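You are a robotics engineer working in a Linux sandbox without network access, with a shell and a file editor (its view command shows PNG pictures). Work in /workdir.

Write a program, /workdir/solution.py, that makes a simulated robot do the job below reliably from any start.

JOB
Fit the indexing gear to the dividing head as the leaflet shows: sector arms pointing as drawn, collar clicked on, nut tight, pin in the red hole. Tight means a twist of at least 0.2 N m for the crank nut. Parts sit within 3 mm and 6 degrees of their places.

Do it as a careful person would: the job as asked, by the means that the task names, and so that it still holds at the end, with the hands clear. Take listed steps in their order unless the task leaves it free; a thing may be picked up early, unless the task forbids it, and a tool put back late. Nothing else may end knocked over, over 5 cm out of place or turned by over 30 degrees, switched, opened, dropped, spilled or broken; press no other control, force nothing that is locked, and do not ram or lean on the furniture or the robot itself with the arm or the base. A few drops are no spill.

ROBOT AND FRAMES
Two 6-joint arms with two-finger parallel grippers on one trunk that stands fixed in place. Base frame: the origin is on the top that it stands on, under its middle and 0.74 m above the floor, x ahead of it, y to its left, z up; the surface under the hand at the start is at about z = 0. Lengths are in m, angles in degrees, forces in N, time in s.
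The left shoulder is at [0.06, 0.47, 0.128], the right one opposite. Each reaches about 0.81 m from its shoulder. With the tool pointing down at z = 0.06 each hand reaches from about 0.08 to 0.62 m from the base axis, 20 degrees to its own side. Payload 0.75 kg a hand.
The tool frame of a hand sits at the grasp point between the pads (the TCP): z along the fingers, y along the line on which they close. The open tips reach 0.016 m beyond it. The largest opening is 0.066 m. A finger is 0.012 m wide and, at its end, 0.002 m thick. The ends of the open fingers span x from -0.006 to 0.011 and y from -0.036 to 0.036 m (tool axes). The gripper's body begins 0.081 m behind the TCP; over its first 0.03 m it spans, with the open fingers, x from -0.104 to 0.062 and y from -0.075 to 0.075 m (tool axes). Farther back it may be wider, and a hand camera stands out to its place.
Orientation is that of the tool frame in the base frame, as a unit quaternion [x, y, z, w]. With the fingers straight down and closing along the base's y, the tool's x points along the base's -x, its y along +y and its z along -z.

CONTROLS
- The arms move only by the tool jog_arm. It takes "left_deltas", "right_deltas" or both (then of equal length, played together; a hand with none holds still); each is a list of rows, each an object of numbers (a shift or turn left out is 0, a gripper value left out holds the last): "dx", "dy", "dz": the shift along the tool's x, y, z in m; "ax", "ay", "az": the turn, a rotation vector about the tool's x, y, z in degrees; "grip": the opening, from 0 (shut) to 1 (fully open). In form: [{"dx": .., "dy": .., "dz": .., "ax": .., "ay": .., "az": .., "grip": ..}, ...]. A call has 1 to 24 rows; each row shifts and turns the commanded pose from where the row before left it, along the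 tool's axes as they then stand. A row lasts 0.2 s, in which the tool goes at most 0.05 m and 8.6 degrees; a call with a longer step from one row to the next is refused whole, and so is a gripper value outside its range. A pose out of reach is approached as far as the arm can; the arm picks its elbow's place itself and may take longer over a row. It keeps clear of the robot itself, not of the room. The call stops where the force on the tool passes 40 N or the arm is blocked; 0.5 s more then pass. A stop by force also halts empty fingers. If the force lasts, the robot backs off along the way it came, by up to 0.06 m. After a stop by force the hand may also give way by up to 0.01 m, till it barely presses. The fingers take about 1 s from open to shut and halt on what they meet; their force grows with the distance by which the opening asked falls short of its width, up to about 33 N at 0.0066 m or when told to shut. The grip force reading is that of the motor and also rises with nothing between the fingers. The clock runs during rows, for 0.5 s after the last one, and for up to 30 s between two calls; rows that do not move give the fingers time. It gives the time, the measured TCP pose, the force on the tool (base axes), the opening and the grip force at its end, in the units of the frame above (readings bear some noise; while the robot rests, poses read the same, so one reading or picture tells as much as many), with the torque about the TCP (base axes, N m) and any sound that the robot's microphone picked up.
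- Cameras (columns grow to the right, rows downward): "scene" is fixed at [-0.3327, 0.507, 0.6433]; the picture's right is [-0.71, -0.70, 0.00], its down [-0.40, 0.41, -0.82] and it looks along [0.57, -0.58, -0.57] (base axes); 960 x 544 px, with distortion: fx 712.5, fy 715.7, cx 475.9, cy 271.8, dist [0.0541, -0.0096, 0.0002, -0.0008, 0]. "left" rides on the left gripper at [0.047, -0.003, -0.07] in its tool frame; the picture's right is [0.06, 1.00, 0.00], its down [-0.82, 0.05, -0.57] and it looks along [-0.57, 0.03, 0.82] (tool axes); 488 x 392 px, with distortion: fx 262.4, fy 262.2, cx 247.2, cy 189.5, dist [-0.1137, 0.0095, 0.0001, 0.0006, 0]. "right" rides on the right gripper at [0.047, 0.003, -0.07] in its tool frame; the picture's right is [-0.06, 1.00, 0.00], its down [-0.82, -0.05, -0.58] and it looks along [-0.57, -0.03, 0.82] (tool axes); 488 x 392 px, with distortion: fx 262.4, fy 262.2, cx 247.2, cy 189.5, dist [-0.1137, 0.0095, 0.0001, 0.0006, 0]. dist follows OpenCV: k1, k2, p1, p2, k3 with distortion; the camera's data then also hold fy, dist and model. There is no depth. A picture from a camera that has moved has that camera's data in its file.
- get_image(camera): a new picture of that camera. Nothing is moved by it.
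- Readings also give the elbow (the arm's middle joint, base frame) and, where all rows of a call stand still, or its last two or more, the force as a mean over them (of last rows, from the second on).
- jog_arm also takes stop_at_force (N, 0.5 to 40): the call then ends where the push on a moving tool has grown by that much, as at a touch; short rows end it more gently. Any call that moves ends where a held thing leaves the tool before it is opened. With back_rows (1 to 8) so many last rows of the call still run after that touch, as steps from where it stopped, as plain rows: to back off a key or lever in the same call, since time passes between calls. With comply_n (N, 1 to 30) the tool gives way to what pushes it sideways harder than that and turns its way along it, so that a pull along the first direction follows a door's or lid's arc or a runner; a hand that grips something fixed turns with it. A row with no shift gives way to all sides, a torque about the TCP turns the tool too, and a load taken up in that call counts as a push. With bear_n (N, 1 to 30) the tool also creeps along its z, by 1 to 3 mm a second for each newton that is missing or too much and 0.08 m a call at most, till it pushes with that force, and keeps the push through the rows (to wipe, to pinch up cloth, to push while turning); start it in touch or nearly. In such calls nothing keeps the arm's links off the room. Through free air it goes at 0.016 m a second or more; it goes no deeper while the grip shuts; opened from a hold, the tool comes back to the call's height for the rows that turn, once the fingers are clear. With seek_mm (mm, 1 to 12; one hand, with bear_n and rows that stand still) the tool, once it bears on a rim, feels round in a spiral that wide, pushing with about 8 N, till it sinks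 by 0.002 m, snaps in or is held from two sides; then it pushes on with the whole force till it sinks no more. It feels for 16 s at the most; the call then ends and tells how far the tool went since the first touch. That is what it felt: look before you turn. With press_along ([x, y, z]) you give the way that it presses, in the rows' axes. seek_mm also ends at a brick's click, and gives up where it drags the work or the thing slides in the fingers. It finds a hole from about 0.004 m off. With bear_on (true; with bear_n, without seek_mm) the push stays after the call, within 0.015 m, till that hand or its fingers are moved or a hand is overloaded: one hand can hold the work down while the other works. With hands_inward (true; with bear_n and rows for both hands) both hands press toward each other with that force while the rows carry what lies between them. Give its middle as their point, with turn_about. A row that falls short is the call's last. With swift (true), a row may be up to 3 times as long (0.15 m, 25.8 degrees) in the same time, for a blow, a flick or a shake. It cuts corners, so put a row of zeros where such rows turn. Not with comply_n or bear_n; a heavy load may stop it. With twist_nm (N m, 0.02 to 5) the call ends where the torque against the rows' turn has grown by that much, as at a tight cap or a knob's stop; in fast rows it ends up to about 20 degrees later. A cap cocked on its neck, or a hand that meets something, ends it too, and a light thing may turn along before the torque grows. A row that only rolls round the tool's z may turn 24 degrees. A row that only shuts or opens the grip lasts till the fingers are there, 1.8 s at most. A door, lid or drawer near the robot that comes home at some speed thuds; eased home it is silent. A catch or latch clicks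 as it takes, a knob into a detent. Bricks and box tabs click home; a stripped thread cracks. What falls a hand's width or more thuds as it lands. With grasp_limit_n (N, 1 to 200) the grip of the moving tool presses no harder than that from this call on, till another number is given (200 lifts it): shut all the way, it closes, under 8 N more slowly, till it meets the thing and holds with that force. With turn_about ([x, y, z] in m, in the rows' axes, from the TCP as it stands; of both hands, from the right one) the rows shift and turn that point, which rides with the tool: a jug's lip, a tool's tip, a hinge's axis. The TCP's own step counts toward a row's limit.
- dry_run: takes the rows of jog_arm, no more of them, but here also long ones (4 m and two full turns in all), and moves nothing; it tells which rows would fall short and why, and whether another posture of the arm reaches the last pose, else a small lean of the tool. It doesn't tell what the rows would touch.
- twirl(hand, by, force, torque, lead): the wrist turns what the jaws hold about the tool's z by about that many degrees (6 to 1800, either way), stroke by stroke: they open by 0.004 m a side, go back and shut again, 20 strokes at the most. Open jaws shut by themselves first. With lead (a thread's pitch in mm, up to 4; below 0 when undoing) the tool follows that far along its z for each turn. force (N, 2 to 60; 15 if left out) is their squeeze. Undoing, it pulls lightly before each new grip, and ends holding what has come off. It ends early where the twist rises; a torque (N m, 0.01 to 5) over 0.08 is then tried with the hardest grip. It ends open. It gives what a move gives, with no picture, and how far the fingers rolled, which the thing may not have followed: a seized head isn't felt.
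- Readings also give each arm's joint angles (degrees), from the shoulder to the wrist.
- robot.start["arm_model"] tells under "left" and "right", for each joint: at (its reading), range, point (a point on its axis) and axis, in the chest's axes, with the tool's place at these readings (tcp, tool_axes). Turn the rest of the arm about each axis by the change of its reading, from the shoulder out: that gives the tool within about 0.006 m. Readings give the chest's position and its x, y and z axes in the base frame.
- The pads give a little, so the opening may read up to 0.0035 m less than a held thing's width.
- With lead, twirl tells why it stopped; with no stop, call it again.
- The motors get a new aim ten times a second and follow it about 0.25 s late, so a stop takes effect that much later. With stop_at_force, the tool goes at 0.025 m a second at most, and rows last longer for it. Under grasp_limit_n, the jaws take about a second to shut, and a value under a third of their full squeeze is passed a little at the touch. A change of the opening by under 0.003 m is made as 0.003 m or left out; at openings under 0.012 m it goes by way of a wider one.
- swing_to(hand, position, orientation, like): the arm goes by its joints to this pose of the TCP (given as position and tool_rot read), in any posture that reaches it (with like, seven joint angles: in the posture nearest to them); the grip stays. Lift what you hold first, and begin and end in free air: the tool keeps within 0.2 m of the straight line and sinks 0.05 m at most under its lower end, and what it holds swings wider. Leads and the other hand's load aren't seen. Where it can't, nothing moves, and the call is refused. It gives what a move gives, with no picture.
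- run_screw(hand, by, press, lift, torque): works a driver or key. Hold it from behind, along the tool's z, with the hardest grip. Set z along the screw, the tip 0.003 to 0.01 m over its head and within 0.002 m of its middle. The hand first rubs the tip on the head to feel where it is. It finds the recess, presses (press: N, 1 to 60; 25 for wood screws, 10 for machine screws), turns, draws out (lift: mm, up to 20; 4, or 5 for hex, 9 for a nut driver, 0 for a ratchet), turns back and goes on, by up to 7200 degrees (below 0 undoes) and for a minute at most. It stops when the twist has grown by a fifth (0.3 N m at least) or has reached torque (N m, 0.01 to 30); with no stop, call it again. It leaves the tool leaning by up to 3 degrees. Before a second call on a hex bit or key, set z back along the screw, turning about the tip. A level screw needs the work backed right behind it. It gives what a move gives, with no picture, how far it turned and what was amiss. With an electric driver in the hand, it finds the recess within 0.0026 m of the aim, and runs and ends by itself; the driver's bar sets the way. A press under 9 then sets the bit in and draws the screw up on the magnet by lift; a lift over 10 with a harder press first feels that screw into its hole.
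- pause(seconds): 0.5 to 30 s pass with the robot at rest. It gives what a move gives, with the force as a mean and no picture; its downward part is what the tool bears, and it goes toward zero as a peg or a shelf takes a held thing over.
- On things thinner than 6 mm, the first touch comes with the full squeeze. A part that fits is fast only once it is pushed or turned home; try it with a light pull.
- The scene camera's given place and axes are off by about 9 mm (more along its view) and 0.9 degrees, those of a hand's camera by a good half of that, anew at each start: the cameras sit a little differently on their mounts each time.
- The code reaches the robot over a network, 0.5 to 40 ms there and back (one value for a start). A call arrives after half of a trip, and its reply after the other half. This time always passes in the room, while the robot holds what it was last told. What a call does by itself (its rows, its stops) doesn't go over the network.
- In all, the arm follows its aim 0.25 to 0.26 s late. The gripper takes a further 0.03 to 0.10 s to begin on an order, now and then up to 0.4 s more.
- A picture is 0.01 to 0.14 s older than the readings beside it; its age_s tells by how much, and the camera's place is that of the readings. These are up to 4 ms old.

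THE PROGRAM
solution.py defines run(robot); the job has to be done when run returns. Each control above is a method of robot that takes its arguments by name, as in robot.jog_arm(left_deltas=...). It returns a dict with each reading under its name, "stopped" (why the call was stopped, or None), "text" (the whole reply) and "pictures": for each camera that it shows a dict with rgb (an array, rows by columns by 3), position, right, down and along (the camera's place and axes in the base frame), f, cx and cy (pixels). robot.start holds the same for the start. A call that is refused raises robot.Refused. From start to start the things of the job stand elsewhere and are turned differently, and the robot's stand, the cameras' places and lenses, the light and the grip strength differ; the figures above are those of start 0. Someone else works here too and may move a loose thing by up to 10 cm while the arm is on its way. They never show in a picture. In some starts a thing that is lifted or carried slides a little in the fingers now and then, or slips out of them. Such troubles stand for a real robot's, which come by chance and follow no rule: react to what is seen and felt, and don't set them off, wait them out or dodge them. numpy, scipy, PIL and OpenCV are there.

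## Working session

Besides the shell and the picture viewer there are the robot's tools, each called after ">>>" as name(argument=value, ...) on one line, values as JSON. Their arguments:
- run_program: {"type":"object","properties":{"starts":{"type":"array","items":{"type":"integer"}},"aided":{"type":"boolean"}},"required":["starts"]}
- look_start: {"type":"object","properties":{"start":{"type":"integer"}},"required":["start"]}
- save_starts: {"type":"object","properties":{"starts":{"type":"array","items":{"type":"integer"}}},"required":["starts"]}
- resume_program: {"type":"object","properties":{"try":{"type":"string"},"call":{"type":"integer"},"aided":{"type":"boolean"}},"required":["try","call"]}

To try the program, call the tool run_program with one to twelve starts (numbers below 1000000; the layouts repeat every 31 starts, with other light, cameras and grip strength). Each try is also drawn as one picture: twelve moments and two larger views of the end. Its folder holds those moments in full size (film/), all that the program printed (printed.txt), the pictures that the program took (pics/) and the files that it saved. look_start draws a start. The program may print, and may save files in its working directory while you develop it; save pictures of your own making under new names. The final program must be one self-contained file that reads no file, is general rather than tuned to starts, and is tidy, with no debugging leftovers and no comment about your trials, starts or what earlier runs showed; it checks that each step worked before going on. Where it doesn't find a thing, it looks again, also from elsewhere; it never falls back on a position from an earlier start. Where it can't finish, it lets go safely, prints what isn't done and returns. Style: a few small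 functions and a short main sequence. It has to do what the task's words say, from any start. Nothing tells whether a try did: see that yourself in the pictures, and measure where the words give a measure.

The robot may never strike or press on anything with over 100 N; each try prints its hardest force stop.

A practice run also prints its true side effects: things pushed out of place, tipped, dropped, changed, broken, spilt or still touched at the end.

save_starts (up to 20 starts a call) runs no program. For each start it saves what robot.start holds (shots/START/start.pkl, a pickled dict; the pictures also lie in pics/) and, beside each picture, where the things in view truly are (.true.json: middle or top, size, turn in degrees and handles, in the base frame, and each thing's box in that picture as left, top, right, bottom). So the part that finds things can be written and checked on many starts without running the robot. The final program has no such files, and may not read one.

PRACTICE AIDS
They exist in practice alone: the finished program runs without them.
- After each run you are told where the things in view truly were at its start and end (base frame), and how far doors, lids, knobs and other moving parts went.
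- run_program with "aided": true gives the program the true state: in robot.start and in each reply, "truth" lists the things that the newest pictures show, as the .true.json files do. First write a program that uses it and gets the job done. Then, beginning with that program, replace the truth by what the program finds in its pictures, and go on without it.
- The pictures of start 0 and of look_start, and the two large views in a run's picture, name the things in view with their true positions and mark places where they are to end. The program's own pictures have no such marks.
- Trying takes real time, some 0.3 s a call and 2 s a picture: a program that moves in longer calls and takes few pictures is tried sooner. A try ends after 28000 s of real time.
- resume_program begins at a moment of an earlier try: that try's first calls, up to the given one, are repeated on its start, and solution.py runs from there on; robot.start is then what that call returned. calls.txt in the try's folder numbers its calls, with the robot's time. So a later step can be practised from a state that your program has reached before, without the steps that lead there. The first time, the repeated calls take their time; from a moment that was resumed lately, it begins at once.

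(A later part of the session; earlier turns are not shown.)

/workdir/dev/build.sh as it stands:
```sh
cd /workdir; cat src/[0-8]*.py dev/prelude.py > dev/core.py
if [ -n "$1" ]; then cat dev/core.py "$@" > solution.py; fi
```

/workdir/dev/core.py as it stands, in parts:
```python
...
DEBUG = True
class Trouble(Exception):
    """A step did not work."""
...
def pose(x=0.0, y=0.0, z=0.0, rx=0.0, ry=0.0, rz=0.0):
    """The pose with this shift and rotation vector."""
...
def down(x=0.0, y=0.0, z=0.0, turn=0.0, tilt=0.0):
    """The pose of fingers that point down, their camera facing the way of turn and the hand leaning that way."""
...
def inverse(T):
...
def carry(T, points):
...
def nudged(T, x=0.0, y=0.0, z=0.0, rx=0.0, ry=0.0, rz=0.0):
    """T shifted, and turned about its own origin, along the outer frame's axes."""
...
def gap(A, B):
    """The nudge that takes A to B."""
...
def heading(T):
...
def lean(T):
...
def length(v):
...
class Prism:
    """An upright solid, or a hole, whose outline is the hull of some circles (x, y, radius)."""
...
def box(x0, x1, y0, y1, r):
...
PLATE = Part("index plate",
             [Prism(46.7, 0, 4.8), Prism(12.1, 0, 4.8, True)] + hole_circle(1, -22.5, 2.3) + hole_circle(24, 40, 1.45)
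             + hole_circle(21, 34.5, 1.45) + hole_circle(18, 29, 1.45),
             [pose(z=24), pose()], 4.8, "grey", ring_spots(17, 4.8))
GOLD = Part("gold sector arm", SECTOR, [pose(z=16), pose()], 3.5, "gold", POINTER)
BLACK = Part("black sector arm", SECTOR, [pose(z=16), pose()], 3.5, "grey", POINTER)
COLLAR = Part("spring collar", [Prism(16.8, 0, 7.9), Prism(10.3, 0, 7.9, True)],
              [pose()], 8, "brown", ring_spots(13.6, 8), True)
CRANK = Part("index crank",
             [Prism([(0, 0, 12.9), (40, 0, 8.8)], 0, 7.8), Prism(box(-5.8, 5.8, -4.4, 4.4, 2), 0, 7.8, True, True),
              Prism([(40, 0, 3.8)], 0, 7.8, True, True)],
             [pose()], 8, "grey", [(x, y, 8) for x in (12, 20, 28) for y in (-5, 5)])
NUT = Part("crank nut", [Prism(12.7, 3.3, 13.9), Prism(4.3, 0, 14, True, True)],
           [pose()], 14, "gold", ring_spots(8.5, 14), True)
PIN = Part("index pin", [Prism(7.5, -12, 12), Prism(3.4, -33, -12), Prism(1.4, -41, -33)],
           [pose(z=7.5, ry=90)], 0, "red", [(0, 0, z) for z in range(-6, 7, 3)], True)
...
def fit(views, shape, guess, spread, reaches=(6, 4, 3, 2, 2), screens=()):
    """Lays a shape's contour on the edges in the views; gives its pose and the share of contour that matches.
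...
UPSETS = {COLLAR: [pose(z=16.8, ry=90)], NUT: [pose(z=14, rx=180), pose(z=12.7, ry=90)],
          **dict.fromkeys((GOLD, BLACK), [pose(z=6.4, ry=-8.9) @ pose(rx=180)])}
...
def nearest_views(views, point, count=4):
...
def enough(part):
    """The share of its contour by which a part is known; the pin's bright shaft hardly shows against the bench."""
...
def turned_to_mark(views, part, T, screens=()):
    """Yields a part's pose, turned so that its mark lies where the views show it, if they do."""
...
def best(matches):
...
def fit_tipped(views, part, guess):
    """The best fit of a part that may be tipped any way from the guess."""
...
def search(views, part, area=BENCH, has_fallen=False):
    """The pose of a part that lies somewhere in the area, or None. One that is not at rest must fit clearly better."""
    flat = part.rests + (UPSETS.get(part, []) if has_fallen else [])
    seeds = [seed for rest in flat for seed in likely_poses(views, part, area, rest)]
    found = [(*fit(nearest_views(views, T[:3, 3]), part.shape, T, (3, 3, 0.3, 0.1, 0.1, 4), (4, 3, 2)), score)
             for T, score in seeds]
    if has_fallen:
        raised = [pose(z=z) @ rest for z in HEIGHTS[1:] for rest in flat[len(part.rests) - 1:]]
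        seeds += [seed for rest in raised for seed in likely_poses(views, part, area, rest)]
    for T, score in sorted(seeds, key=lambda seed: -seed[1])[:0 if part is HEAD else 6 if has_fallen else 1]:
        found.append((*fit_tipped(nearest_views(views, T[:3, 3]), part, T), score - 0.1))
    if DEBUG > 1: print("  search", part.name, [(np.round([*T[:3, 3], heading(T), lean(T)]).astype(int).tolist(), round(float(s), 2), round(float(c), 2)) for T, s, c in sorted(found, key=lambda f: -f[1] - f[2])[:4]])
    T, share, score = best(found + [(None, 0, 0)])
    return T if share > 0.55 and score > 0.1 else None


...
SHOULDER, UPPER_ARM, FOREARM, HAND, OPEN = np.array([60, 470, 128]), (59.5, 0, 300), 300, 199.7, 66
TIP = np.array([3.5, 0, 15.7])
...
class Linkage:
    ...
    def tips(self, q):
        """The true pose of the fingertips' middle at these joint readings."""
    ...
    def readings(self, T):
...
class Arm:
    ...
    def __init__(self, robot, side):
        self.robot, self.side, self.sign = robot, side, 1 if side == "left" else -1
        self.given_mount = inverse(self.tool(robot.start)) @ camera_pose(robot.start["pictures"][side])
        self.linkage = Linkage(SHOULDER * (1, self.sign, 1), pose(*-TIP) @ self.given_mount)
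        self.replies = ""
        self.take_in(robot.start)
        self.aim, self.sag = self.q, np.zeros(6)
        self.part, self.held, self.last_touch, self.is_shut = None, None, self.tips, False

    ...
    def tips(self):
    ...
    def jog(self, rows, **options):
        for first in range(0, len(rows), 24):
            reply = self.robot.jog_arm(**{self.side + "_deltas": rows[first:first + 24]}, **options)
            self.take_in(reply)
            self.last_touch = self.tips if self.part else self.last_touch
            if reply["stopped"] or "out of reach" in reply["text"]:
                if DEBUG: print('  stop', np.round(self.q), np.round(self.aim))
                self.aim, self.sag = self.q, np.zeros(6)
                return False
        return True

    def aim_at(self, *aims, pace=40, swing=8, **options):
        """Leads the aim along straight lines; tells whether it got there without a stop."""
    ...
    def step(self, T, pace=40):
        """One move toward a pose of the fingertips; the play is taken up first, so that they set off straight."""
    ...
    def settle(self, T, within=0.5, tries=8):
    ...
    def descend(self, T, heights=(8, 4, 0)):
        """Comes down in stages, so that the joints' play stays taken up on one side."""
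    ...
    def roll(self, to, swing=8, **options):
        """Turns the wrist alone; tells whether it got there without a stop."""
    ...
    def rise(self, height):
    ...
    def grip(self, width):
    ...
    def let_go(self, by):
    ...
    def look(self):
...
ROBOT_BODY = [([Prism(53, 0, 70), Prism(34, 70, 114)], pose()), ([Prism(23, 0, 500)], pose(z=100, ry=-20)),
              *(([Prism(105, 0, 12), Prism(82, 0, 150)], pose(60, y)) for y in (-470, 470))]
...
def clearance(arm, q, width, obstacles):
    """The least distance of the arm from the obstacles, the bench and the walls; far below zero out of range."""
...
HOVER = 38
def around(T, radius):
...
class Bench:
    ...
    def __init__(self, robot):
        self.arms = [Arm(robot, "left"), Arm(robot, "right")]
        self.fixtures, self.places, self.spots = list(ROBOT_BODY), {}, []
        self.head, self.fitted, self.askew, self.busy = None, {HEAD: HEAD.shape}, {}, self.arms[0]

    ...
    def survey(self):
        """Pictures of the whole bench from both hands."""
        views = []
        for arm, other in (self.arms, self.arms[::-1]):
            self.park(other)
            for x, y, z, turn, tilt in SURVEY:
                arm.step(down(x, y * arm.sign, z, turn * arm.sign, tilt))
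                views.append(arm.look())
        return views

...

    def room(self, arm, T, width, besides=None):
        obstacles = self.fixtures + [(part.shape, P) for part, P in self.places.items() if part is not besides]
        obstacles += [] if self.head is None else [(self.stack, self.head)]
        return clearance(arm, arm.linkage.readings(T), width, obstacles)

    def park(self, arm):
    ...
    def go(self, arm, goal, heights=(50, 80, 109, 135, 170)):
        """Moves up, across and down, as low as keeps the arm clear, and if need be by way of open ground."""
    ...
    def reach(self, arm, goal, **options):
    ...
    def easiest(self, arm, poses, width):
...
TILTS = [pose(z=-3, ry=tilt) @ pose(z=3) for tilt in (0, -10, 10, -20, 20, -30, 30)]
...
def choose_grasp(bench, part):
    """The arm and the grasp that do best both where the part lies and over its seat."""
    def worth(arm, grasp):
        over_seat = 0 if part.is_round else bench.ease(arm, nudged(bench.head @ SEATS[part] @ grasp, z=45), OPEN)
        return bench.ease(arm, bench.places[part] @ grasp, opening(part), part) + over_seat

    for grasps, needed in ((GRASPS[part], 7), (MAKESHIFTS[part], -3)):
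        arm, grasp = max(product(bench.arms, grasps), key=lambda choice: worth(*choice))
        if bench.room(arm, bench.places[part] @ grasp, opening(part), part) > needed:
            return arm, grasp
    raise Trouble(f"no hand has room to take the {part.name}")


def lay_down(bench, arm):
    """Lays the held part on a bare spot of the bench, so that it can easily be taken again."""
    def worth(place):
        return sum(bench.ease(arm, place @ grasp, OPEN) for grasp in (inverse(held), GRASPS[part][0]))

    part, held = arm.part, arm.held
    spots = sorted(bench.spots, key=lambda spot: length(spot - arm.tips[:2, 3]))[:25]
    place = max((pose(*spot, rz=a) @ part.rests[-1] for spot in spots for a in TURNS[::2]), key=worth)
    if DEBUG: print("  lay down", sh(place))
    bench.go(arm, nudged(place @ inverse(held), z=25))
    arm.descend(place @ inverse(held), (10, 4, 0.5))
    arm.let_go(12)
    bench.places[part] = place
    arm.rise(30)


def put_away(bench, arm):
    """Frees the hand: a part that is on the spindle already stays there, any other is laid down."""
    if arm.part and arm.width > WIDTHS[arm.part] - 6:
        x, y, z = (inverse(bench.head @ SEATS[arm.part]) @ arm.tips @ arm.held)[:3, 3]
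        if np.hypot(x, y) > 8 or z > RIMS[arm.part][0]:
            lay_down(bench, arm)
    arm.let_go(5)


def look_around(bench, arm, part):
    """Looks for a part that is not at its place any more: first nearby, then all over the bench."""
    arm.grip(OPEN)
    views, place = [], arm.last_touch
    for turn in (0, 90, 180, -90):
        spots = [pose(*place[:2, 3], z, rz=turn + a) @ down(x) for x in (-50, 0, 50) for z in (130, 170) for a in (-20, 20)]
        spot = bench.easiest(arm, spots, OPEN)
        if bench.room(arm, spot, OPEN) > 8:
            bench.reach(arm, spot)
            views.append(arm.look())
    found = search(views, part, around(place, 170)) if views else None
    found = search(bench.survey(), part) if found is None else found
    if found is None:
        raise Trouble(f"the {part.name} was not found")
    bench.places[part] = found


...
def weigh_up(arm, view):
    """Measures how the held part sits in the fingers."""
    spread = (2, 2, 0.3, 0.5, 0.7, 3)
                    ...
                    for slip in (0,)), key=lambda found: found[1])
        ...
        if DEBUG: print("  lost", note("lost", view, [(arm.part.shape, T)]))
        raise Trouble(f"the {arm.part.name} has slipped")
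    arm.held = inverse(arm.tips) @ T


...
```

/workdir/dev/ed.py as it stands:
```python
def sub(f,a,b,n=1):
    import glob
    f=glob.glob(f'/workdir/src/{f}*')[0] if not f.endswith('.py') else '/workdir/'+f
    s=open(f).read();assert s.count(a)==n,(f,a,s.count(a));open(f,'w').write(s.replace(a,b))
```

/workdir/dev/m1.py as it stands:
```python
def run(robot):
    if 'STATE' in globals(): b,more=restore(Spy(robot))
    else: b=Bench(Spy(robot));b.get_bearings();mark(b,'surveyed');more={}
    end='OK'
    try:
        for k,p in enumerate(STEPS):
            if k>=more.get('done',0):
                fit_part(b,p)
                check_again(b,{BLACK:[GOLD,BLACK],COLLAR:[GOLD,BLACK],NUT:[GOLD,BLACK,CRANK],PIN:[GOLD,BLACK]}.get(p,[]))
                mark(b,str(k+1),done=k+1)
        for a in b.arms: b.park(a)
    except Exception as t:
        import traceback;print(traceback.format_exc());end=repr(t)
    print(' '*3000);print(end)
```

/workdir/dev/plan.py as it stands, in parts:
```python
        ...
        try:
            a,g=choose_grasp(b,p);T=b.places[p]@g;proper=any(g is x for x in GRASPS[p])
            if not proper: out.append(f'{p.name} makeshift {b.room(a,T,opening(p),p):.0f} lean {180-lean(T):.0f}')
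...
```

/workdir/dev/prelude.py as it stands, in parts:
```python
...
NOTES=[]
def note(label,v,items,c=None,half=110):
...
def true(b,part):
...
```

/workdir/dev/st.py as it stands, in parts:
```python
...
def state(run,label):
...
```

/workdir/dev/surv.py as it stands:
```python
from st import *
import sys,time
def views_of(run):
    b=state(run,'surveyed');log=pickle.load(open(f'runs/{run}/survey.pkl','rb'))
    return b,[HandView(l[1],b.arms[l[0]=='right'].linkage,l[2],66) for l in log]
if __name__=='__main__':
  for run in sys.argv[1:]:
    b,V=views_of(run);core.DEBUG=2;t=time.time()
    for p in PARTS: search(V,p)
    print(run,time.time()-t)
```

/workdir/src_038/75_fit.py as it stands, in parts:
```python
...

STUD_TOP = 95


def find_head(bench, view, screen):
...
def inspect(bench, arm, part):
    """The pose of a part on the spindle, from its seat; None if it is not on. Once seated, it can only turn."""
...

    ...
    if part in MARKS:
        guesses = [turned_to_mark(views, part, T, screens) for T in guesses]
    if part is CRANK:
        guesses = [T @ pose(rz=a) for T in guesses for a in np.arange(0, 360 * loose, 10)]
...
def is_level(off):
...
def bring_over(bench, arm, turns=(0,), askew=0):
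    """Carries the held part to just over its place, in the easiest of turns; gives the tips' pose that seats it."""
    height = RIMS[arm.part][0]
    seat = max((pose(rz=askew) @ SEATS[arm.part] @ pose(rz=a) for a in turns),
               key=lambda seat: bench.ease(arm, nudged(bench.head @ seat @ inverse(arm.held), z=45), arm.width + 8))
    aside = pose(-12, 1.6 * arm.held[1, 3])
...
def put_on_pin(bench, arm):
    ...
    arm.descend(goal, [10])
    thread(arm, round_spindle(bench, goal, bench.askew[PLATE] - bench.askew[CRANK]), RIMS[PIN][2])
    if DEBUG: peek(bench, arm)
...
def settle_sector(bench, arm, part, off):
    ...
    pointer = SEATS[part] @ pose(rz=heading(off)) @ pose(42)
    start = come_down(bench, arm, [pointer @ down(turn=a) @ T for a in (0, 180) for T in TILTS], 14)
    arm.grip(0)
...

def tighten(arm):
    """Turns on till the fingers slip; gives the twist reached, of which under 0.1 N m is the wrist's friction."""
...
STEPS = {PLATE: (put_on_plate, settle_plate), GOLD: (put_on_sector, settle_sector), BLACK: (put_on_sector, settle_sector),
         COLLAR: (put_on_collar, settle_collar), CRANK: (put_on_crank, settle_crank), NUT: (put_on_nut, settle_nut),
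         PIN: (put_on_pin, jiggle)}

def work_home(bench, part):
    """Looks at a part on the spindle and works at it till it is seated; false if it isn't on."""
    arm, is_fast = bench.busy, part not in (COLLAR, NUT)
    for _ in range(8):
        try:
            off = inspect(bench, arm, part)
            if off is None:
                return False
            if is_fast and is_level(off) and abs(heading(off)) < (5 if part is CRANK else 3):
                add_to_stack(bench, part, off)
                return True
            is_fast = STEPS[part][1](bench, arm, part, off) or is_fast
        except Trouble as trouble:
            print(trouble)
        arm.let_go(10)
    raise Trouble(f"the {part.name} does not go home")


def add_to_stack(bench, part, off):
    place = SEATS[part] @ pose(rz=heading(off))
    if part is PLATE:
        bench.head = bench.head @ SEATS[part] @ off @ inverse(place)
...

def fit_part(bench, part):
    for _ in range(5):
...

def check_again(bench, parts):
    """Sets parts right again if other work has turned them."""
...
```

```bash
cd /workdir && cat > src/70_take.py <<'E'
# ---------------------------------------------------------------- taking a part

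TURNS = range(0, 360, 15)
SEATS = {PLATE: pose(z=56.5), GOLD: pose(z=61.5, rz=-45), BLACK: pose(z=65, rz=-135), COLLAR: pose(z=70),
         CRANK: pose(z=78), NUT: pose(z=86), PIN: pose(40, 0, 98)}
# The heights over its seat at which a part may catch on an edge of the spindle, the crank or the plate.
RIMS = {PLATE: [38.5], GOLD: [33.5, 7], BLACK: [30, 3.5], COLLAR: [25, 7.5], CRANK: [17, 7.5], NUT: [9],
        PIN: [29, 21, 4.5]}
WIDTHS = {PLATE: 35.5, GOLD: 38, BLACK: 38, COLLAR: 34, CRANK: 25.5, NUT: 25.5, PIN: 15}
RESTS = {PLATE: [Prism(43, -24, -6)], **dict.fromkeys((GOLD, BLACK), [Prism(box(-22, 44, -14, 14, 1), -16, -6)])}
# The plate is wider than the jaws open: one finger goes into its bore and one onto its rim.
# The black arm is taken askew, so that no finger comes down on the gold arm's pointer.
# The lying pin is taken aslant from behind, so that the hand can stand it upright and still see its tip.
GRASPS = {PLATE: [pose(rz=a) @ down(0, y, 0.3) for a in TURNS for y in (-28.85, 28.85)],
          GOLD: [down(0, 0, -0.5, a) for a in (0, 180, 45, 135, 225, 315)],
          BLACK: [down(0, 0, -0.5, a) for a in (45, 135, 225, 315)],
          COLLAR: [down(0, 0, 2.5, a) for a in TURNS],
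          CRANK: [down(2, 0, 2, a) for a in (0, 180)],
          NUT: [down(0, 0, 4, a) for a in TURNS],
          PIN: [pose(ry=-90) @ down(0, 0, 0, 180, -28) @ pose(z=4.5)]}
# A part that cannot be taken like that is first pinched at one of these places and laid down elsewhere.
PINCHES = {PLATE: [pose(z=2) @ grasp for grasp in GRASPS[PLATE]],
           **dict.fromkeys((GOLD, BLACK), [down(0, 0, 2, a) for a in TURNS if abs(a % 180 - 90) > 30]),
           COLLAR: [down(0, 0, 4, a) for a in TURNS],
           CRANK: [down(x, 0, 4, a) for x in (2, 17) for a in (0, 180)],
           NUT: [down(0, 0, 8.5, a) for a in TURNS],
           PIN: [pose(ry=-90) @ down(0, y, 0, a) for a in (0, 180, -15, 15, 165, 195) for y in (0, -3, 3)]}
LEANS = [pose(rx=aside) @ pose(ry=tilt) for aside in (0, -9, 9) for tilt in range(-50, 51, 10)]


def opening(part):
    return WIDTHS[part] + 12


def is_at_rest(part, T):
    return any(length(T[2, :3] - rest[2, :3]) < 0.09 and abs(T[2, 3] - rest[2, 3]) < 4 for rest in part.rests)


def makeshifts(part, place):
    """Grasps from above for a part that lies anyhow, with the fingertips kept out of the bench."""
    corners = list(product((-5, 5), (-WIDTHS[part] / 2 - 3, WIDTHS[part] / 2 + 3), [0]))
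    for pinch, leaning in product(PINCHES[part], LEANS):
        T = place @ pinch
        T = T @ pose(ry=np.degrees(np.arctan2(-T[2, 0], -T[2, 2]))) @ leaning
        T = T @ pose(4 * T[2, 0], 0, 5)
        too_low = -carry(T, corners)[:, 2].min()
        if too_low < 4:
            yield inverse(place) @ nudged(T, z=max(too_low, 0))


def choose_grasp(bench, part):
    """The best arm and grasp for a part, and whether that grasp will do to put it on."""
    def ease(arm, grasp):
        has_failed = any(arm is own and length(gap(place @ grasp, T)) < 25 for own, T in bench.failed)
        return bench.ease(arm, place @ grasp, opening(part), part) - 1000 * has_failed

    def at_seat(arm, grasp):
        return 0 if part.is_round else bench.ease(arm, nudged(bench.head @ SEATS[part] @ grasp, z=45), OPEN)

    def righting(arm, grasp):
        return min(lean(part.rests[-1] @ grasp) - 130, 0) * 0.6

    place = bench.places[part]
    choices = [(GRASPS[part], at_seat, 7)] if is_at_rest(part, place) else []
    for grasps, use, needed in choices + [(list(makeshifts(part, place)), righting, -3)]:
        ranked = sorted(product(bench.arms, grasps), key=lambda choice: -ease(*choice) - use(*choice))
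        for arm, grasp in ranked[:1]:
            if bench.room(arm, place @ grasp, opening(part), part) > needed and ease(arm, grasp) > -500:
                return arm, grasp, use is at_seat
    raise Trouble(f"no hand has room to take the {part.name}")


def close_in(bench, arm, part, grasp):
    """Brings the open fingers round a part under the camera's eye."""
    bench.reach(arm, nudged(bench.places[part] @ grasp, z=HOVER))
    arm.grip(opening(part))
    for height in (24, 16, 12):
        view = arm.look()
        T, share = fit([view], part.shape, bench.places[part], (3, 3, 0.2, 0.5, 0.5, 3), screens=bench.things(part))
        if DEBUG: print("  close", note(part.name, view, [(part.shape, T)]), gap(bench.places[part], T), round(share, 2))
        if share < enough(part):
            arm.traces[part] = bench.places.pop(part)
            raise Trouble(f"the {part.name} is not where it was")
        bench.places[part] = T
        arm.descend(T @ grasp, [height])
    arm.descend(T @ grasp, (5, 0))
    arm.settle(T @ grasp, 1.2, 3)


def take(bench, part):
    """Picks a part up; tells whether it is held so that it can be put on."""
    arm, grasp, is_proper = choose_grasp(bench, part)
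    if DEBUG: print("take", part.name, arm.side, is_proper, arm.linkage.readings(bench.places[part] @ grasp), round(180 - lean(bench.places[part] @ grasp)), round(bench.room(arm, bench.places[part] @ grasp, opening(part), part), 1))
    bench.failed.append((arm, bench.places[part] @ grasp))
    close_in(bench, arm, part, grasp)
    arm.grip(0)
    place = arm.traces[part] = bench.places.pop(part)
    if abs(arm.width - WIDTHS[part]) > 6:
        raise Trouble(f"the fingers missed the {part.name}")
    bench.failed.pop()
    bench.fixtures += [(RESTS[part], place)] if part in RESTS and is_at_rest(part, place) else []
    arm.part, arm.held = part, inverse(arm.tips) @ place
    arm.rise(30)
    return is_proper


def weigh_up(arm, view):
    """Measures how the held part sits in the fingers, in which it may have slid."""
    guess = arm.tips @ arm.held
    T, share, _ = best([(*fit([view], arm.part.shape, guess, (2, 2, 0.3, 0.5, 0.7, 3), (8, 6, 4, 3, 2, 2)), 0.12),
                        (*fit_tipped([view], arm.part, guess), 0)])
    if DEBUG: print("  held", gap(arm.held, inverse(arm.tips) @ T), round(share, 2), round(arm.width, 1))
    if DEBUG and (share < enough(arm.part) or not _): print("  slid", note("slid", view, [(arm.part.shape, T)]), gap(arm.held, inverse(arm.tips) @ T), round(share, 2))
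    if share < enough(arm.part) or length(gap(guess, T)[:3]) > 12:
        raise Trouble(f"the {arm.part.name} has slipped")
    arm.held = inverse(arm.tips) @ T


def on_bench(part, T):
    """A part's pose, raised or lowered till it just touches the bench."""
    corners = [(x, y, z) for prism in part.shape for x, y in prism.points for z in (prism.foot, prism.top)]
    return nudged(T, z=-carry(T, corners)[:, 2].min())


def spot_for(bench, arm):
    """A pose on the bare bench for the held part, as near upright as the hand can lean."""
    def worth(place):
        return bench.ease(arm, place @ grasp, OPEN) + is_at_rest(part, place) * bench.ease(arm, place @ again, OPEN)

    part, grasp, again = arm.part, inverse(arm.held), GRASPS[arm.part][0]
    spots = sorted(bench.spots, key=lambda spot: length(spot - arm.tips[:2, 3]))[:40]
    for tilt in sorted(range(-130, 131, 3), key=abs):
        rest = part.rests[-1] @ grasp @ pose(ry=tilt + 1) @ arm.held
        if lean(rest @ grasp) > 117:
            rest = on_bench(part, rest)
            place = max((pose(*spot, rz=a) @ rest for spot in spots for a in TURNS[::2]), key=worth)
            if bench.room(arm, place @ grasp, OPEN) > 4:
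                return place
    raise Trouble(f"there is no room to lay the {part.name} down")


def lay_down(bench, arm):
    part, place = arm.part, spot_for(bench, arm)
    goal = place @ inverse(arm.held)
    goal[2, 3] = max(goal[2, 3], np.abs(goal[2, :2]) @ (5, arm.width / 2))
    if DEBUG: print("  lay down", place[:3, 3], round(lean(place)), round(180 - lean(goal)), arm.linkage.readings(goal))
    bench.go(arm, nudged(goal, z=25))
    arm.descend(goal, (10, 4, 0.5))
    arm.let_go(14)
    if is_at_rest(part, place):
        bench.places[part] = place
    arm.rise(45)


def is_on_spindle(bench, part, T):
    x, y, z = (inverse(bench.head @ SEATS[part]) @ T)[:3, 3]
    return np.hypot(x, y) < 8 and z < RIMS[part][0]


def put_away(bench, arm):
    """Frees the hand: a part that is on the spindle already stays there, any other is laid down."""
    if arm.part and not is_on_spindle(bench, arm.part, arm.tips @ arm.held):
        lay_down(bench, arm)
    arm.let_go(10)


def views_round(bench, place, heights):
    """Pictures of a place from up to four sides, by the nearer arm."""
    arm, views = bench.arms[place[1, 3] < 0], []
    for turn in (0, 90, 180, -90):
        spot = bench.easiest(arm, [pose(*place[:2, 3], z, rz=turn + a) @ down(x)
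                                   for z in heights for x in (0, 30, -30, 60, -60) for a in (-20, 20)], OPEN)
        if bench.room(arm, spot, OPEN) > 8:
            bench.reach(arm, spot)
            arm.grip(OPEN)
            views.append(arm.look())
    return views


def look_for(bench, part):
    """Finds a part that has fallen or was moved: first near where it last was, then all over the bench."""
    last = bench.busy.traces.get(part, bench.head)
    views = views_round(bench, last, (150, 180))
    place = search(views, part, around(last, 170), has_fallen=True)
    if place is None:
        place = search(views := bench.survey(), part, has_fallen=True)
    if DEBUG: keep_views(bench, part, views, last, place)
    if place is not None:
        views += views_round(bench, place, place[2, 3] + np.array([70, 100, 130]))
        place = search(views, part, around(place, 70), has_fallen=True)
        if DEBUG: keep_views(bench, part, views, last, place)
    if place is None:
        raise Trouble(f"the {part.name} was not found")
    # The collar's two faces look alike.
    is_reversed = part is COLLAR and place[:3, 2] @ last[:3, 2] < 0
    bench.places[part] = place @ pose(z=part.face, rx=180) if is_reversed else place


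E
cat > /tmp/e.py <<'E'
from ed import sub
sub('35','''    return T if share > 0.55 and score > 0.1 else None
''','''    if share < 0.55 or score < 0.1:
        return None
    return T @ pose(rz=np.degrees(np.arctan2(-T[2, 1], -T[2, 0]))) if part is PIN else T
''')
sub('50','''self.part, self.held, self.last_touch, self.is_shut = None, None, self.tips, False''','''self.part, self.held, self.traces, self.is_shut = None, None, {}, False''')
sub('50','''            self.last_touch = self.tips if self.part else self.last_touch
''','''            if self.part:
                self.traces[self.part] = self.tips @ self.held
                self.part = None if "left the tool" in reply["text"] or self.width < 6 else self.part
''')
sub('60','''        self.fixtures, self.places, self.spots = list(ROBOT_BODY), {}, []
''','''        self.fixtures, self.places, self.spots, self.failed = list(ROBOT_BODY), {}, [], []
''')
sub('60','''    def room(self, arm, T, width, besides=None):
        obstacles = self.fixtures + [(part.shape, P) for part, P in self.places.items() if part is not besides]
        obstacles += [] if self.head is None else [(self.stack, self.head)]
        return clearance(arm, arm.linkage.readings(T), width, obstacles)
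''','''    def things(self, besides=None):
        loose = [(part.shape, T) for part, T in self.places.items() if part is not besides]
        return loose if self.head is None else loose + [(self.stack, self.head)]

    def room(self, arm, T, width, besides=None):
        return clearance(arm, arm.linkage.readings(T), width, self.fixtures + self.things(besides))
''')
sub('60','''            self.park(other)
            for x''','''            self.park(other)
            arm.rise(max(150 - arm.tips[2, 3], 0))
            arm.grip(OPEN)
            for x''')
sub('75','''        guesses = [turned_to_mark(views, part, T, screens) for T in guesses]
''','''        guesses = [turned for T in guesses for turned in turned_to_mark(views, part, T, screens)]
''')
sub('75','''    height = RIMS[arm.part][0]
''','''    height = RIMS[arm.part][0]
    weigh_up(arm, arm.look())
''')
sub('75','''RIMS[PIN][2])''','''RIMS[PIN][2], 2)''')
sub('75','''[pointer @ down(turn=a) @ T for a in (0, 180) for T in TILTS]''','''[pointer @ down(turn=a) @ T for a in (0, 180) for T in LEANS]''')
s=open('/workdir/src/75_fit.py').read()
a=s.index('def tighten(');b=s.index('STEPS = ')
s=s[:a]+'''def stroke(arm):
    """One stroke of the wrist with the nut in the fingers; tells whether the nut took the full twist."""
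    if not arm.roll(-100, 2, twist_nm=TWIST):
        twists = [arm.twist]
        for _ in range(4):
            arm.roll(arm.aim[5] + 2.5)
            twists.append(arm.twist)
        if DEBUG: print("   twist", twists, round(arm.aim[5] - arm.q[5], 1), round(arm.tips[2, 3], 1))
        return max(twists) > TWIST
    for turn in range(-54, 131, 46):
        if arm.twist > 0.18 or not arm.roll(turn, 4, twist_nm=0.18):
            if DEBUG: print("   seat", turn, arm.twist)
            break
    return False


def settle_nut(bench, arm, part, off):
    """Runs the nut down and tightens it; tells whether it is tight."""
    def centred(z):
        return bench.head @ down(0, 0, z, heading(inverse(bench.head) @ arm.tips) + 180) @ pose(TIP[0])

    arm.descend(centred(95), (24, 16, 8))
    for count in range(14):
        arm.grip(42)
        arm.step(centred(97), 3)
        arm.roll(-130)
        arm.settle(centred(max(89.5, 86 + off[2, 3] - count)), 0.9, 4)
        arm.grip(0)
        if abs(arm.width - WIDTHS[part]) > 4:
            return False
        if stroke(arm):
            return True
    return False


'''+s[b:]
a=s.index('def work_home(');b=s.index('def add_to_stack')
s=s[:a]+'''def work_home(bench, part):
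    """Looks at a part on the spindle and works at it till it is seated; false if it isn't on or won't go home."""
    arm, is_fast = bench.busy, part not in (COLLAR, NUT)
    for tries_left in range(2 if part is COLLAR else 7, -1, -1):
        off = inspect(bench, arm, part)
        if off is None:
            return False
        if is_fast and is_level(off) and abs(heading(off)) < (5 if part is CRANK else 3):
            add_to_stack(bench, part, off)
            return True
        try:
            is_fast = tries_left and STEPS[part][1](bench, arm, part, off) or is_fast
        except Trouble as trouble:
            print(trouble)
        arm.let_go(10)
    # It is to be taken off again. A collar that does not click lies upside down.
    bench.places[part] = bench.head @ SEATS[part] @ off @ (pose(z=part.face, rx=180) if part is COLLAR else pose())
    return False


'''+s[b:]
a=s.index('def fit_part(');b=s.index('def check_again')
s=s[:a]+'''def topmost(bench, part):
    """The part itself, or another one that lies on it."""
    return next((other for other, T in bench.places.items()
                 if not is_at_rest(other, T) and length(gap(T, bench.places[part])[:2]) < 60), part)


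def fit_part(bench, part):
    """Takes a part and puts it on; whenever something goes wrong, goes on from wherever the part then is."""
    for _ in range(16):
        try:
            put_away(bench, bench.busy)
            trace = bench.busy.traces.get(part)
            if part not in bench.places and trace is not None and length(gap(bench.head, trace)[:2]) < 60:
                if work_home(bench, part):
                    return
            if part not in bench.places:
                look_for(bench, part)
            if take(bench, topmost(bench, part)):
                STEPS[part][0](bench, bench.busy)
        except Trouble as trouble:
            print(trouble)
    raise Trouble(f"the {part.name} could not be put on")


'''+s[b:]
s=s.replace('STUD_TOP = 95\n','STUD_TOP = 95\nTWIST = 0.23\n')
open('/workdir/src/75_fit.py','w').write(s)
E
./py /tmp/e.py; cat >> dev/prelude.py <<'E'
def keep_views(b,part,views,last,place):
    k=len([n for n in NOTES if n=='found'])
    ns=[note('found',v,[(part.shape,place)],half=70) for v in nearest_views(views,place[:3,3],2)] if place is not None else [note('found',views[0],[(part.shape,last)],half=240)]
    pickle.dump(dict(part=part.name,last=last,place=place,true=true(b,part),head=b.head,views=[(v.picture,v.T,v.clear) for v in views]),open('look%03d.pkl'%ns[0],'wb'))
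    print('  found',part.name,ns,None if place is None else (np.round(place[:3,3]).tolist(),round(heading(place)),round(lean(place))),true(b,part))
E
sh dev/build.sh; sed -i 's/a,g=choose_grasp(b,p);T=b.places\[p\]@g;proper=any(g is x for x in GRASPS\[p\])/a,g,proper=choose_grasp(b,p);T=b.places[p]@g/' dev/plan.py; (./py dev/plan.py $(seq 0 2 30) > /tmp/a.txt &  ./py dev/plan.py $(seq 1 2 30) > /tmp/b.txt; wait); cat /tmp/a.txt /tmp/b.txt | sort -n | grep -v '\[\]'
```

```text
0 2 ['index pin makeshift 5 lean 9']
1 2 ['index pin makeshift 12 lean 0']
2 2 ['index pin makeshift 16 lean 0']
4 2 ['index pin makeshift 24 lean 0']
7 2 ['index crank makeshift 14 lean 9', 'index pin makeshift 42 lean 0']
11 3 ['index pin makeshift 11 lean 0']
14 2 ['index pin makeshift 15 lean 0']
15 2 ['index pin makeshift 66 lean 0']
16 2 ['index crank makeshift 8 lean 10']
18 3 ['index pin makeshift -1 lean 13']
20 2 ['index pin makeshift 17 lean 0']
23 2 ['index pin makeshift 13 lean 9']
27 2 ['index pin makeshift 37 lean 0']
28 3 ['index pin makeshift 13 lean 9']
30 3 ['spring collar makeshift 15 lean 20']
```

```bash
cd /workdir && cat > /tmp/e.py <<'E'
from ed import sub
sub('50','''            if self.part:
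                self.traces[self.part] = self.tips @ self.held
                self.part = None if "left the tool" in reply["text"] or self.width < 6 else self.part
            if reply["stopped"] or "out of reach" in reply["text"]:
                if DEBUG: print('  stop', np.round(self.q), np.round(self.aim))
                self.aim, self.sag = self.q, np.zeros(6)
                return False
''','''            if self.part:
                self.traces[self.part] = self.tips @ self.held
            if reply["stopped"] or "out of reach" in reply["text"]:
                if DEBUG: print('  stop', np.round(self.q), np.round(self.aim))
                self.aim, self.sag = self.q, np.zeros(6)
                if self.part and "left the tool" in reply["text"]:
                    name, self.part = self.part.name, None
                    raise Trouble(f"the {name} slipped out of the fingers")
                return False
''')
sub('50','''    def press(self''','''    def relax(self):
        """Puts the aim in the middle of the joints' play, so that the hand neither creeps nor pulls."""
        self.aim_at(self.q + self.sag)

    def press(self''')
sub('70','''    arm.rise(30)
    return is_proper''','''    arm.rise(42)
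    return is_proper''')
sub('70','''    if arm.part and not is_on''','''    if arm.part and arm.width > 6 and not is_on''')
sub('75','''    if not arm.roll(-100, 2,''','''    if not arm.roll(-86, 2,''')
sub('75','''range(-54, 131, 46)''','''range(-32, 131, 54)''')
sub('75','TWIST = 0.23','TWIST = 0.22')
sub('75','''    for count in range(14):
        arm.grip(42)
        arm.step(centred(97), 3)
        arm.roll(-130)
        arm.settle(centred(max(89.5, 86 + off[2, 3] - count)), 0.9, 4)
        arm.grip(0)
''','''    for height in np.maximum(86 + off[2, 3] - np.arange(15), 89.5):
        arm.grip(42)
        arm.settle(centred(height), 3, 2)
        arm.roll(-130)
        arm.settle(centred(height), 0.9, 4)
        arm.relax()
        arm.grip(0)
''')
sub('75','''    arm, is_fast = bench.busy, part not in (COLLAR, NUT)
    for tries_left in range(2 if part is COLLAR else 7, -1, -1):
        off = inspect(bench, arm, part)
        if off is None:
            return False
        if is_fast and is_level(off) and abs(heading(off)) < (5 if part is CRANK else 3):
            add_to_stack(bench, part, off)
            return True
        try:
            is_fast = tries_left and STEPS[part][1](bench, arm, part, off) or is_fast
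        except Trouble as trouble:
            print(trouble)
        arm.let_go(10)
    # It is to be taken off again. A collar that does not click lies upside down.
    bench.places[part] = bench.head @ SEATS[part] @ off @ (pose(z=part.face, rx=180) if part is COLLAR else pose())
    return False
''','''    arm, is_fast, off = bench.busy, part not in (COLLAR, NUT), pose()
    for tries_left in range(2 if part is COLLAR else 7, -1, -1):
        try:
            off = inspect(bench, arm, part)
            if off is None:
                return False
            if is_fast and is_level(off) and abs(heading(off)) < (5 if part is CRANK else 3):
                add_to_stack(bench, part, off)
                return True
            if tries_left and STEPS[part][1](bench, arm, part, off):
                is_fast = True
        except Trouble as trouble:
            print(trouble)
        arm.let_go(10)
    if part not in bench.askew:
        # It is to be taken off again. A collar that does not click lies upside down.
        bench.places[part] = bench.head @ SEATS[part] @ off @ (OVERTURNED if part is COLLAR else pose())
    return False
''')
sub('75','''        del bench.fitted[part]
        if not work_home(bench, part):
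            raise Trouble(f"the {part.name} is not to be seen")
''','''        shape = bench.fitted.pop(part)
        if not work_home(bench, part):
            print(f"Not done: the {part.name} does not seem to point as it should.")
            bench.fitted[part] = shape
''')
sub('70','''place @ pose(z=part.face, rx=180) if is_reversed''','''place @ OVERTURNED if is_reversed''')
sub('70','''LEANS = ''','''OVERTURNED = pose(z=8, rx=180)
LEANS = ''')
E
./py /tmp/e.py; cat > dev/drop.py <<'E'
_bo=bring_over;_done=set()
def bring_over(b,a,*x,**k):
    p=a.part
    if p.name.split()[-1] in DROP and p not in _done:
        _done.add(p);r=np.random.default_rng(int(abs(a.tips[0,3]*1e4))+SEED)
        f=r.uniform(*FRAC);xy=(1-f)*a.tips[:2,3]+f*b.head[:2,3]
        tilt=r.uniform(*TILT)
        T=b.easiest(a,[down(*xy,r.uniform(120,150),t,s*tilt) for t in TURNS for s in (1,-1)],a.width)
        b.go(a,T);print('DROP',p.name,np.round(xy),round(tilt));a.let_go(8);a.grip(0)
        raise Trouble('dropped')
    return _bo(b,a,*x,**k)
E
echo "DROP=('plate','arm','collar','crank','nut','pin');SEED=0;FRAC=(0.2,0.75);TILT=(20,65)" > /tmp/d.py; sh dev/build.sh /tmp/d.py dev/drop.py dev/m1.py
```

```text
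(no output)
```

>>> run_program(starts=[24,25,26,27,28,29], aided=true)

```text
start 24: the program ran to its end; ended at 136 s after 78 calls; force stops 0; side effects: none; picture: runs/039_start24/film.png
truly, at the start (base frame, m): index plate middle [0.275, 0.133, 0.027], turned -77.0 degrees; gold sector arm middle [0.348, -0.211, 0.022], turned -85.0 degrees; black sector arm middle [0.354, -0.29, 0.022], turned -85.0 degrees; index crank middle [0.102, -0.094, 0.004], turned 172.0 degrees; index pin middle [0.22, -0.213, 0.008], turned -144.0 degrees; spring collar middle [0.352, -0.006, 0.004], turned 1.0 degrees; crank nut middle [0.145, 0.133, 0.007], turned -169.0 degrees; arm rest middle [0.351, -0.247, 0.008], turned -85.0 degrees; disc rest middle [0.275, 0.133, 0.012], turned -112.0 degrees; leaflet middle [0.511, -0.04, 0.133], turned -93.0 degrees; pin block middle [0.11, -0.3, 0.015], turned -90.0 degrees
truly, at the end (base frame, m): index plate middle [0.068, 0.125, 0.003], turned -85.0 degrees; gold sector arm middle [0.348, -0.211, 0.022], turned -85.0 degrees; black sector arm middle [0.354, -0.29, 0.022], turned -85.0 degrees; index crank middle [0.102, -0.094, 0.004], turned 172.0 degrees; index pin middle [0.22, -0.213, 0.008], turned -144.0 degrees; spring collar middle [0.352, -0.006, 0.004], turned 1.0 degrees; crank nut middle [0.135, 0.125, 0.007], turned 164.0 degrees; disc rest middle [0.275, 0.133, 0.012], turned -112.0 degrees; arm rest middle [0.351, -0.247, 0.008], turned -85.0 degrees; leaflet middle [0.511, -0.04, 0.133], turned -93.0 degrees; pin block middle [0.11, -0.3, 0.015], turned -90.0 degrees
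                                                                                                                                                                                                                                                                                                                                                                                                                                                                                                                                                                                                                                                                                                                                                                                                                                                                                                                                                                                                                                                                                                                                                                                                                                                                                                                                                                                                                                                                                                                                                                                                                                                                                                                                                                                                                                                                                                                                                                                                                                                                                                                                                                                                                                                                                                                                                                                                                                                                                                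                              
TypeError('list indices must be integers or slices, not numpy.bool')

start 25: the program ran to its end; ended at 144 s after 81 calls; force stops 0; side effects: none; picture: runs/039_start25/film.png
truly, at the start (base frame, m): index plate middle [0.211, 0.154, 0.027], turned -27.0 degrees; gold sector arm middle [0.315, -0.199, 0.022], turned -92.0 degrees; black sector arm middle [0.313, -0.279, 0.022], turned -92.0 degrees; index crank middle [0.128, -0.143, 0.004], turned 58.0 degrees; index pin middle [0.04, -0.233, 0.008], turned -65.0 degrees; spring collar middle [0.052, 0.176, 0.004], turned -57.0 degrees; crank nut middle [0.338, -0.057, 0.007], turned -104.0 degrees; disc rest middle [0.211, 0.154, 0.012], turned -62.0 degrees; leaflet middle [0.512, -0.067, 0.133], turned -94.0 degrees; arm rest middle [0.314, -0.235, 0.008], turned -92.0 degrees; pin block middle [0.11, -0.3, 0.015], turned -90.0 degrees
truly, at the end (base frame, m): index plate middle [0.197, 0.117, 0.023], turned -125.0 degrees; gold sector arm middle [0.315, -0.199, 0.022], turned -92.0 degrees; black sector arm middle [0.313, -0.279, 0.022], turned -92.0 degrees; index crank middle [0.128, -0.143, 0.004], turned 58.0 degrees; index pin middle [0.04, -0.233, 0.008], turned -65.0 degrees; spring collar middle [0.052, 0.176, 0.004], turned -57.0 degrees; crank nut middle [0.338, -0.057, 0.007], turned -104.0 degrees; disc rest middle [0.212, 0.156, 0.012], turned -60.0 degrees; arm rest middle [0.314, -0.235, 0.008], turned -92.0 degrees; pin block middle [0.11, -0.3, 0.015], turned -90.0 degrees; leaflet middle [0.512, -0.067, 0.133], turned -94.0 degrees
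                                                                                                                                                                                                                                                                                                                                                                                                                                                                                                                                                                                                                                                                                                                                                                                                                                                                                                                                                                                                                                                                                                                                                                                                                                                                                                                                                                                                                                                                                                                                                                                                                                                                                                                                                                                                                                                                                                                                                                                                                                                                                                                                                                                                                                                                                                                                                                                                                                                                                                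                              
TypeError('list indices must be integers or slices, not numpy.bool')

start 26: the program ran to its end; ended at 133 s after 77 calls; force stops 0; side effects: none; picture: runs/039_start26/film.png
truly, at the start (base frame, m): index plate middle [0.197, 0.252, 0.027], turned -56.0 degrees; gold sector arm middle [0.2, -0.142, 0.022], turned -66.0 degrees; black sector arm middle [0.233, -0.215, 0.022], turned -66.0 degrees; index crank middle [0.059, -0.115, 0.004], turned 57.0 degrees; index pin middle [0.348, -0.269, 0.008], turned -40.0 degrees; spring collar middle [0.29, 0.158, 0.004], turned 54.0 degrees; crank nut middle [0.175, 0.122, 0.007], turned -32.0 degrees; leaflet middle [0.443, 0.085, 0.133], turned -93.0 degrees; arm rest middle [0.215, -0.175, 0.008], turned -66.0 degrees; disc rest middle [0.197, 0.252, 0.012], turned -91.0 degrees; pin block middle [0.11, -0.3, 0.015], turned -90.0 degrees
truly, at the end (base frame, m): index plate middle [0.171, 0.182, 0.011], turned -100.0 degrees; gold sector arm middle [0.2, -0.142, 0.022], turned -66.0 degrees; black sector arm middle [0.233, -0.215, 0.022], turned -66.0 degrees; index crank middle [0.059, -0.115, 0.004], turned 57.0 degrees; index pin middle [0.348, -0.269, 0.008], turned -40.0 degrees; spring collar middle [0.29, 0.158, 0.004], turned 54.0 degrees; crank nut middle [0.129, 0.16, 0.009], turned -88.0 degrees; disc rest middle [0.197, 0.255, 0.012], turned -93.0 degrees; leaflet middle [0.443, 0.085, 0.133], turned -93.0 degrees; pin block middle [0.11, -0.3, 0.015], turned -90.0 degrees; arm rest middle [0.215, -0.175, 0.008], turned -66.0 degrees
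                                                                                                                                                                                                                                                                                                                                                                                                                                                                                                                                                                                                                                                                                                                                                                                                                                                                                                                                                                                                                                                                                                                                                                                                                                                                                                                                                                                                                                                                                                                                                                                                                                                                                                                                                                                                                                                                                                                                                                                                                                                                                                                                                                                                                                                                                                                                                                                                                                                                                                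                              
TypeError('list indices must be integers or slices, not numpy.bool')

start 27: the program ran to its end; ended at 133 s after 76 calls; force stops 0; side effects: none; picture: runs/039_start27/film.png
truly, at the start (base frame, m): index plate middle [0.154, 0.275, 0.027], turned -17.0 degrees; gold sector arm middle [0.317, -0.111, 0.022], turned -75.0 degrees; black sector arm middle [0.338, -0.188, 0.022], turned -75.0 degrees; index crank middle [0.317, 0.014, 0.004], turned 91.0 degrees; index pin middle [0.226, -0.153, 0.008], turned 154.0 degrees; spring collar middle [0.008, 0.129, 0.004], turned 120.0 degrees; crank nut middle [0.185, 0.183, 0.007], turned 162.0 degrees; leaflet middle [0.484, 0.116, 0.133], turned -88.0 degrees; arm rest middle [0.327, -0.146, 0.008], turned -75.0 degrees; disc rest middle [0.154, 0.275, 0.012], turned -52.0 degrees; pin block middle [0.11, -0.3, 0.015], turned -90.0 degrees
truly, at the end (base frame, m): index plate middle [0.143, 0.182, 0.01], turned -95.0 degrees; gold sector arm middle [0.317, -0.111, 0.022], turned -75.0 degrees; black sector arm middle [0.338, -0.188, 0.022], turned -75.0 degrees; index crank middle [0.317, 0.014, 0.004], turned 91.0 degrees; index pin middle [0.226, -0.153, 0.008], turned 154.0 degrees; spring collar middle [0.008, 0.129, 0.004], turned 120.0 degrees; crank nut middle [0.176, 0.153, 0.008], turned 168.0 degrees; disc rest middle [0.153, 0.276, 0.012], turned -52.0 degrees; pin block middle [0.11, -0.3, 0.015], turned -90.0 degrees; leaflet middle [0.484, 0.116, 0.133], turned -88.0 degrees; arm rest middle [0.327, -0.146, 0.008], turned -75.0 degrees
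                                                                                                                                                                                                                                                                                                                                                                                                                                                                                                                                                                                                                                                                                                                                                                                                                                                                                                                                                                                                                                                                                                                                                                                                                                                                                                                                                                                                                                                                                                                                                                                                                                                                                                                                                                                                                                                                                                                                                                                                                                                                                                                                                                                                                                                                                                                                                                                                                                                                                                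                              
TypeError('list indices must be integers or slices, not numpy.bool')

start 28: the program ran to its end; ended at 137 s after 78 calls; force stops 0; side effects: none; picture: runs/039_start28/film.png
truly, at the start (base frame, m): index plate middle [0.165, 0.21, 0.027], turned -41.0 degrees; gold sector arm middle [0.183, -0.121, 0.022], turned -86.0 degrees; black sector arm middle [0.188, -0.201, 0.022], turned -86.0 degrees; index crank middle [0.048, -0.165, 0.004], turned 21.0 degrees; index pin middle [0.042, -0.099, 0.008], turned 129.0 degrees; spring collar middle [0.289, 0.295, 0.004], turned 78.0 degrees; crank nut middle [0.053, 0.307, 0.007], turned -36.0 degrees; disc rest middle [0.165, 0.21, 0.012], turned -76.0 degrees; leaflet middle [0.419, 0.023, 0.133], turned -91.0 degrees; pin block middle [0.06, -0.3, 0.015], turned -90.0 degrees
truly, at the end (base frame, m): index plate middle [0.07, 0.135, 0.003], turned -18.0 degrees; gold sector arm middle [0.183, -0.121, 0.022], turned -86.0 degrees; black sector arm middle [0.188, -0.201, 0.022], turned -86.0 degrees; index crank middle [0.048, -0.165, 0.004], turned 21.0 degrees; index pin middle [0.042, -0.099, 0.008], turned 129.0 degrees; spring collar middle [0.289, 0.295, 0.004], turned 78.0 degrees; crank nut middle [0.053, 0.307, 0.007], turned -36.0 degrees; disc rest middle [0.165, 0.21, 0.012], turned -76.0 degrees; leaflet middle [0.419, 0.023, 0.133], turned -91.0 degrees; arm rest middle [0.185, -0.158, 0.008], turned -86.0 degrees; pin block middle [0.06, -0.3, 0.015], turned -90.0 degrees
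                                                                                                                                                                                                                                                                                                                                                                                                                                                                                                                                                                                                                                                                                                                                                                                                                                                                                                                                                                                                                                                                                                                                                                                                                                                                                                                                                                                                                                                                                                                                                                                                                                                                                                                                                                                                                                                                                                                                                                                                                                                                                                                                                                                                                                                                                                                                                                                                                                                                                                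                              
TypeError('list indices must be integers or slices, not numpy.bool')

start 29: the program ran to its end; ended at 133 s after 75 calls; force stops 0; side effects: none; picture: runs/039_start29/film.png
truly, at the start (base frame, m): index plate middle [0.209, 0.168, 0.027], turned -64.0 degrees; gold sector arm middle [0.279, -0.101, 0.022], turned -109.0 degrees; black sector arm middle [0.253, -0.177, 0.022], turned -109.0 degrees; index crank middle [0.313, -0.314, 0.004], turned 141.0 degrees; index pin middle [0.006, -0.195, 0.008], turned 73.0 degrees; spring collar middle [0.287, 0.151, 0.004], turned -78.0 degrees; crank nut middle [0.207, 0.312, 0.007], turned -112.0 degrees; leaflet middle [0.473, 0.089, 0.133], turned -99.0 degrees; disc rest middle [0.209, 0.168, 0.012], turned -99.0 degrees; arm rest middle [0.267, -0.136, 0.008], turned -109.0 degrees; pin block middle [0.11, -0.3, 0.015], turned -90.0 degrees
truly, at the end (base frame, m): index plate middle [0.179, 0.105, 0.014], turned -112.0 degrees; gold sector arm middle [0.279, -0.101, 0.022], turned -109.0 degrees; black sector arm middle [0.253, -0.177, 0.022], turned -109.0 degrees; index crank middle [0.313, -0.314, 0.004], turned 141.0 degrees; index pin middle [0.006, -0.195, 0.008], turned 73.0 degrees; spring collar middle [0.287, 0.151, 0.004], turned -78.0 degrees; crank nut middle [0.207, 0.312, 0.007], turned -112.0 degrees; disc rest middle [0.211, 0.172, 0.012], turned -102.0 degrees; arm rest middle [0.267, -0.136, 0.008], turned -109.0 degrees; leaflet middle [0.473, 0.089, 0.133], turned -99.0 degrees; pin block middle [0.11, -0.3, 0.015], turned -90.0 degrees
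                                                                                                                                                                                                                                                                                                                                                                                                                                                                                                                                                                                                                                                                                                                                                                                                                                                                                                                                                                                                                                                                                                                                                                                                                                                                                                                                                                                                                                                                                                                                                                                                                                                                                                                                                                                                                                                                                                                                                                                                                                                                                                                                                                                                                                                                                                                                                                                                                                                                                                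                              
TypeError('list indices must be integers or slices, not numpy.bool')
```

```bash
cd /workdir && sed -i 's/bench.arms\[place\[1, 3\] < 0\]/bench.arms[int(place[1, 3] < 0)]/' src/70_take.py && sh dev/build.sh /tmp/d.py dev/drop.py dev/m1.py; cat > /tmp/t.py <<'E'
from st import *
import time
b=state('038_start19','3');a=b.arms[0]
for p in (COLLAR,NUT,GOLD,CRANK,PIN,PLATE):
  for rest in [p.rests[-1]]+UPSETS.get(p,[])+([OVERTURNED] if p in(COLLAR,CRANK) else []):
    t=time.time();b.places[p]=pose(250,110,rz=40)@rest;a.part=None
    a,g,proper=choose_grasp(b,p);T=b.places.pop(p)@g;r=b.room(a,T,opening(p));a.q=a.linkage.readings(T);a.part=p;a.held=inverse(g)
    P=spot_for(b,a);print(p.name,round(lean(rest)),proper,'lean',round(180-lean(T)),'z',T[2,3].round(1),'room',round(r),'->',round(lean(P)),round(180-lean(P@g)),(P@g)[:3,3],a.linkage.readings(P@g),round(time.time()-t));a.part=None
E
./py /tmp/t.py
```

```text
spring collar 0 True lean 0 z 2.5 room 15 -> 0 0 [350.  270.    2.5] [-35.7  12.7 116.8   2.8  51.1  54.9] 1
spring collar 90 False lean 42 z 14.6 room 13 -> 9 41 [347.8 270.6   1.2] [-29.7  39.5  83.2  -6.4  97.9 -12. ] 6
spring collar 180 False lean 51 z 6.9 room 13 -> 83 47 [349.9 275.8  11.1] [-53.4  32.9  97.2  34.3  87.5  20.9] 4
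crank nut 0 True lean 0 z 4.0 room 16 -> 0 0 [350. 270.   4.] [-35.7  12.5 116.7   2.8  51.4  54.9] 1
crank nut 180 False lean 51 z 6.2 room 15 -> 86 44 [344.2 269.9   7.3] [-28.   39.6  83.1  -9.6  99.9 -28.3] 5
crank nut 90 False lean 42 z 10.5 room 13 -> 6 44 [347.8 270.6   3.6] [-29.4  41.4  80.7  -6.9 101.5 -12. ] 4
gold sector arm 0 True lean 0 z -0.5 room 16 -> 0 0 [350.  270.   -0.5] [-35.   13.3 116.6   2.8  50.7 -19.5] 1
gold sector arm 171 False lean 50 z 4.9 room 14 -> 77 46 [344.5 271.5  13.1] [-27.1  40.5  81.7 -11.2 102.6  -4.1] 4
index crank 0 True lean 0 z 2.0 room 9 -> 0 0 [349.  271.7   2. ] [-35.3  12.7 117.    2.8  51.   25.2] 1
index crank 180 False lean 41 z 5.6 room 6 -> 94 45 [346.8 269.7  10.1] [-27.7  40.4  81.6  -9.9 101.6 -28.3] 4
index pin 90 False lean 0 z 2.5 room 14 -> 90 0 [350.  273.    2.5] [-34.6  12.6 116.9   2.8  51.1 -19.1] 2
index plate 0 True lean 0 z 0.3 room 14 -> 0 0 [394.4 295.    0.3] [-28.3  17.  110.6   2.8  53.    2.3] 1
```

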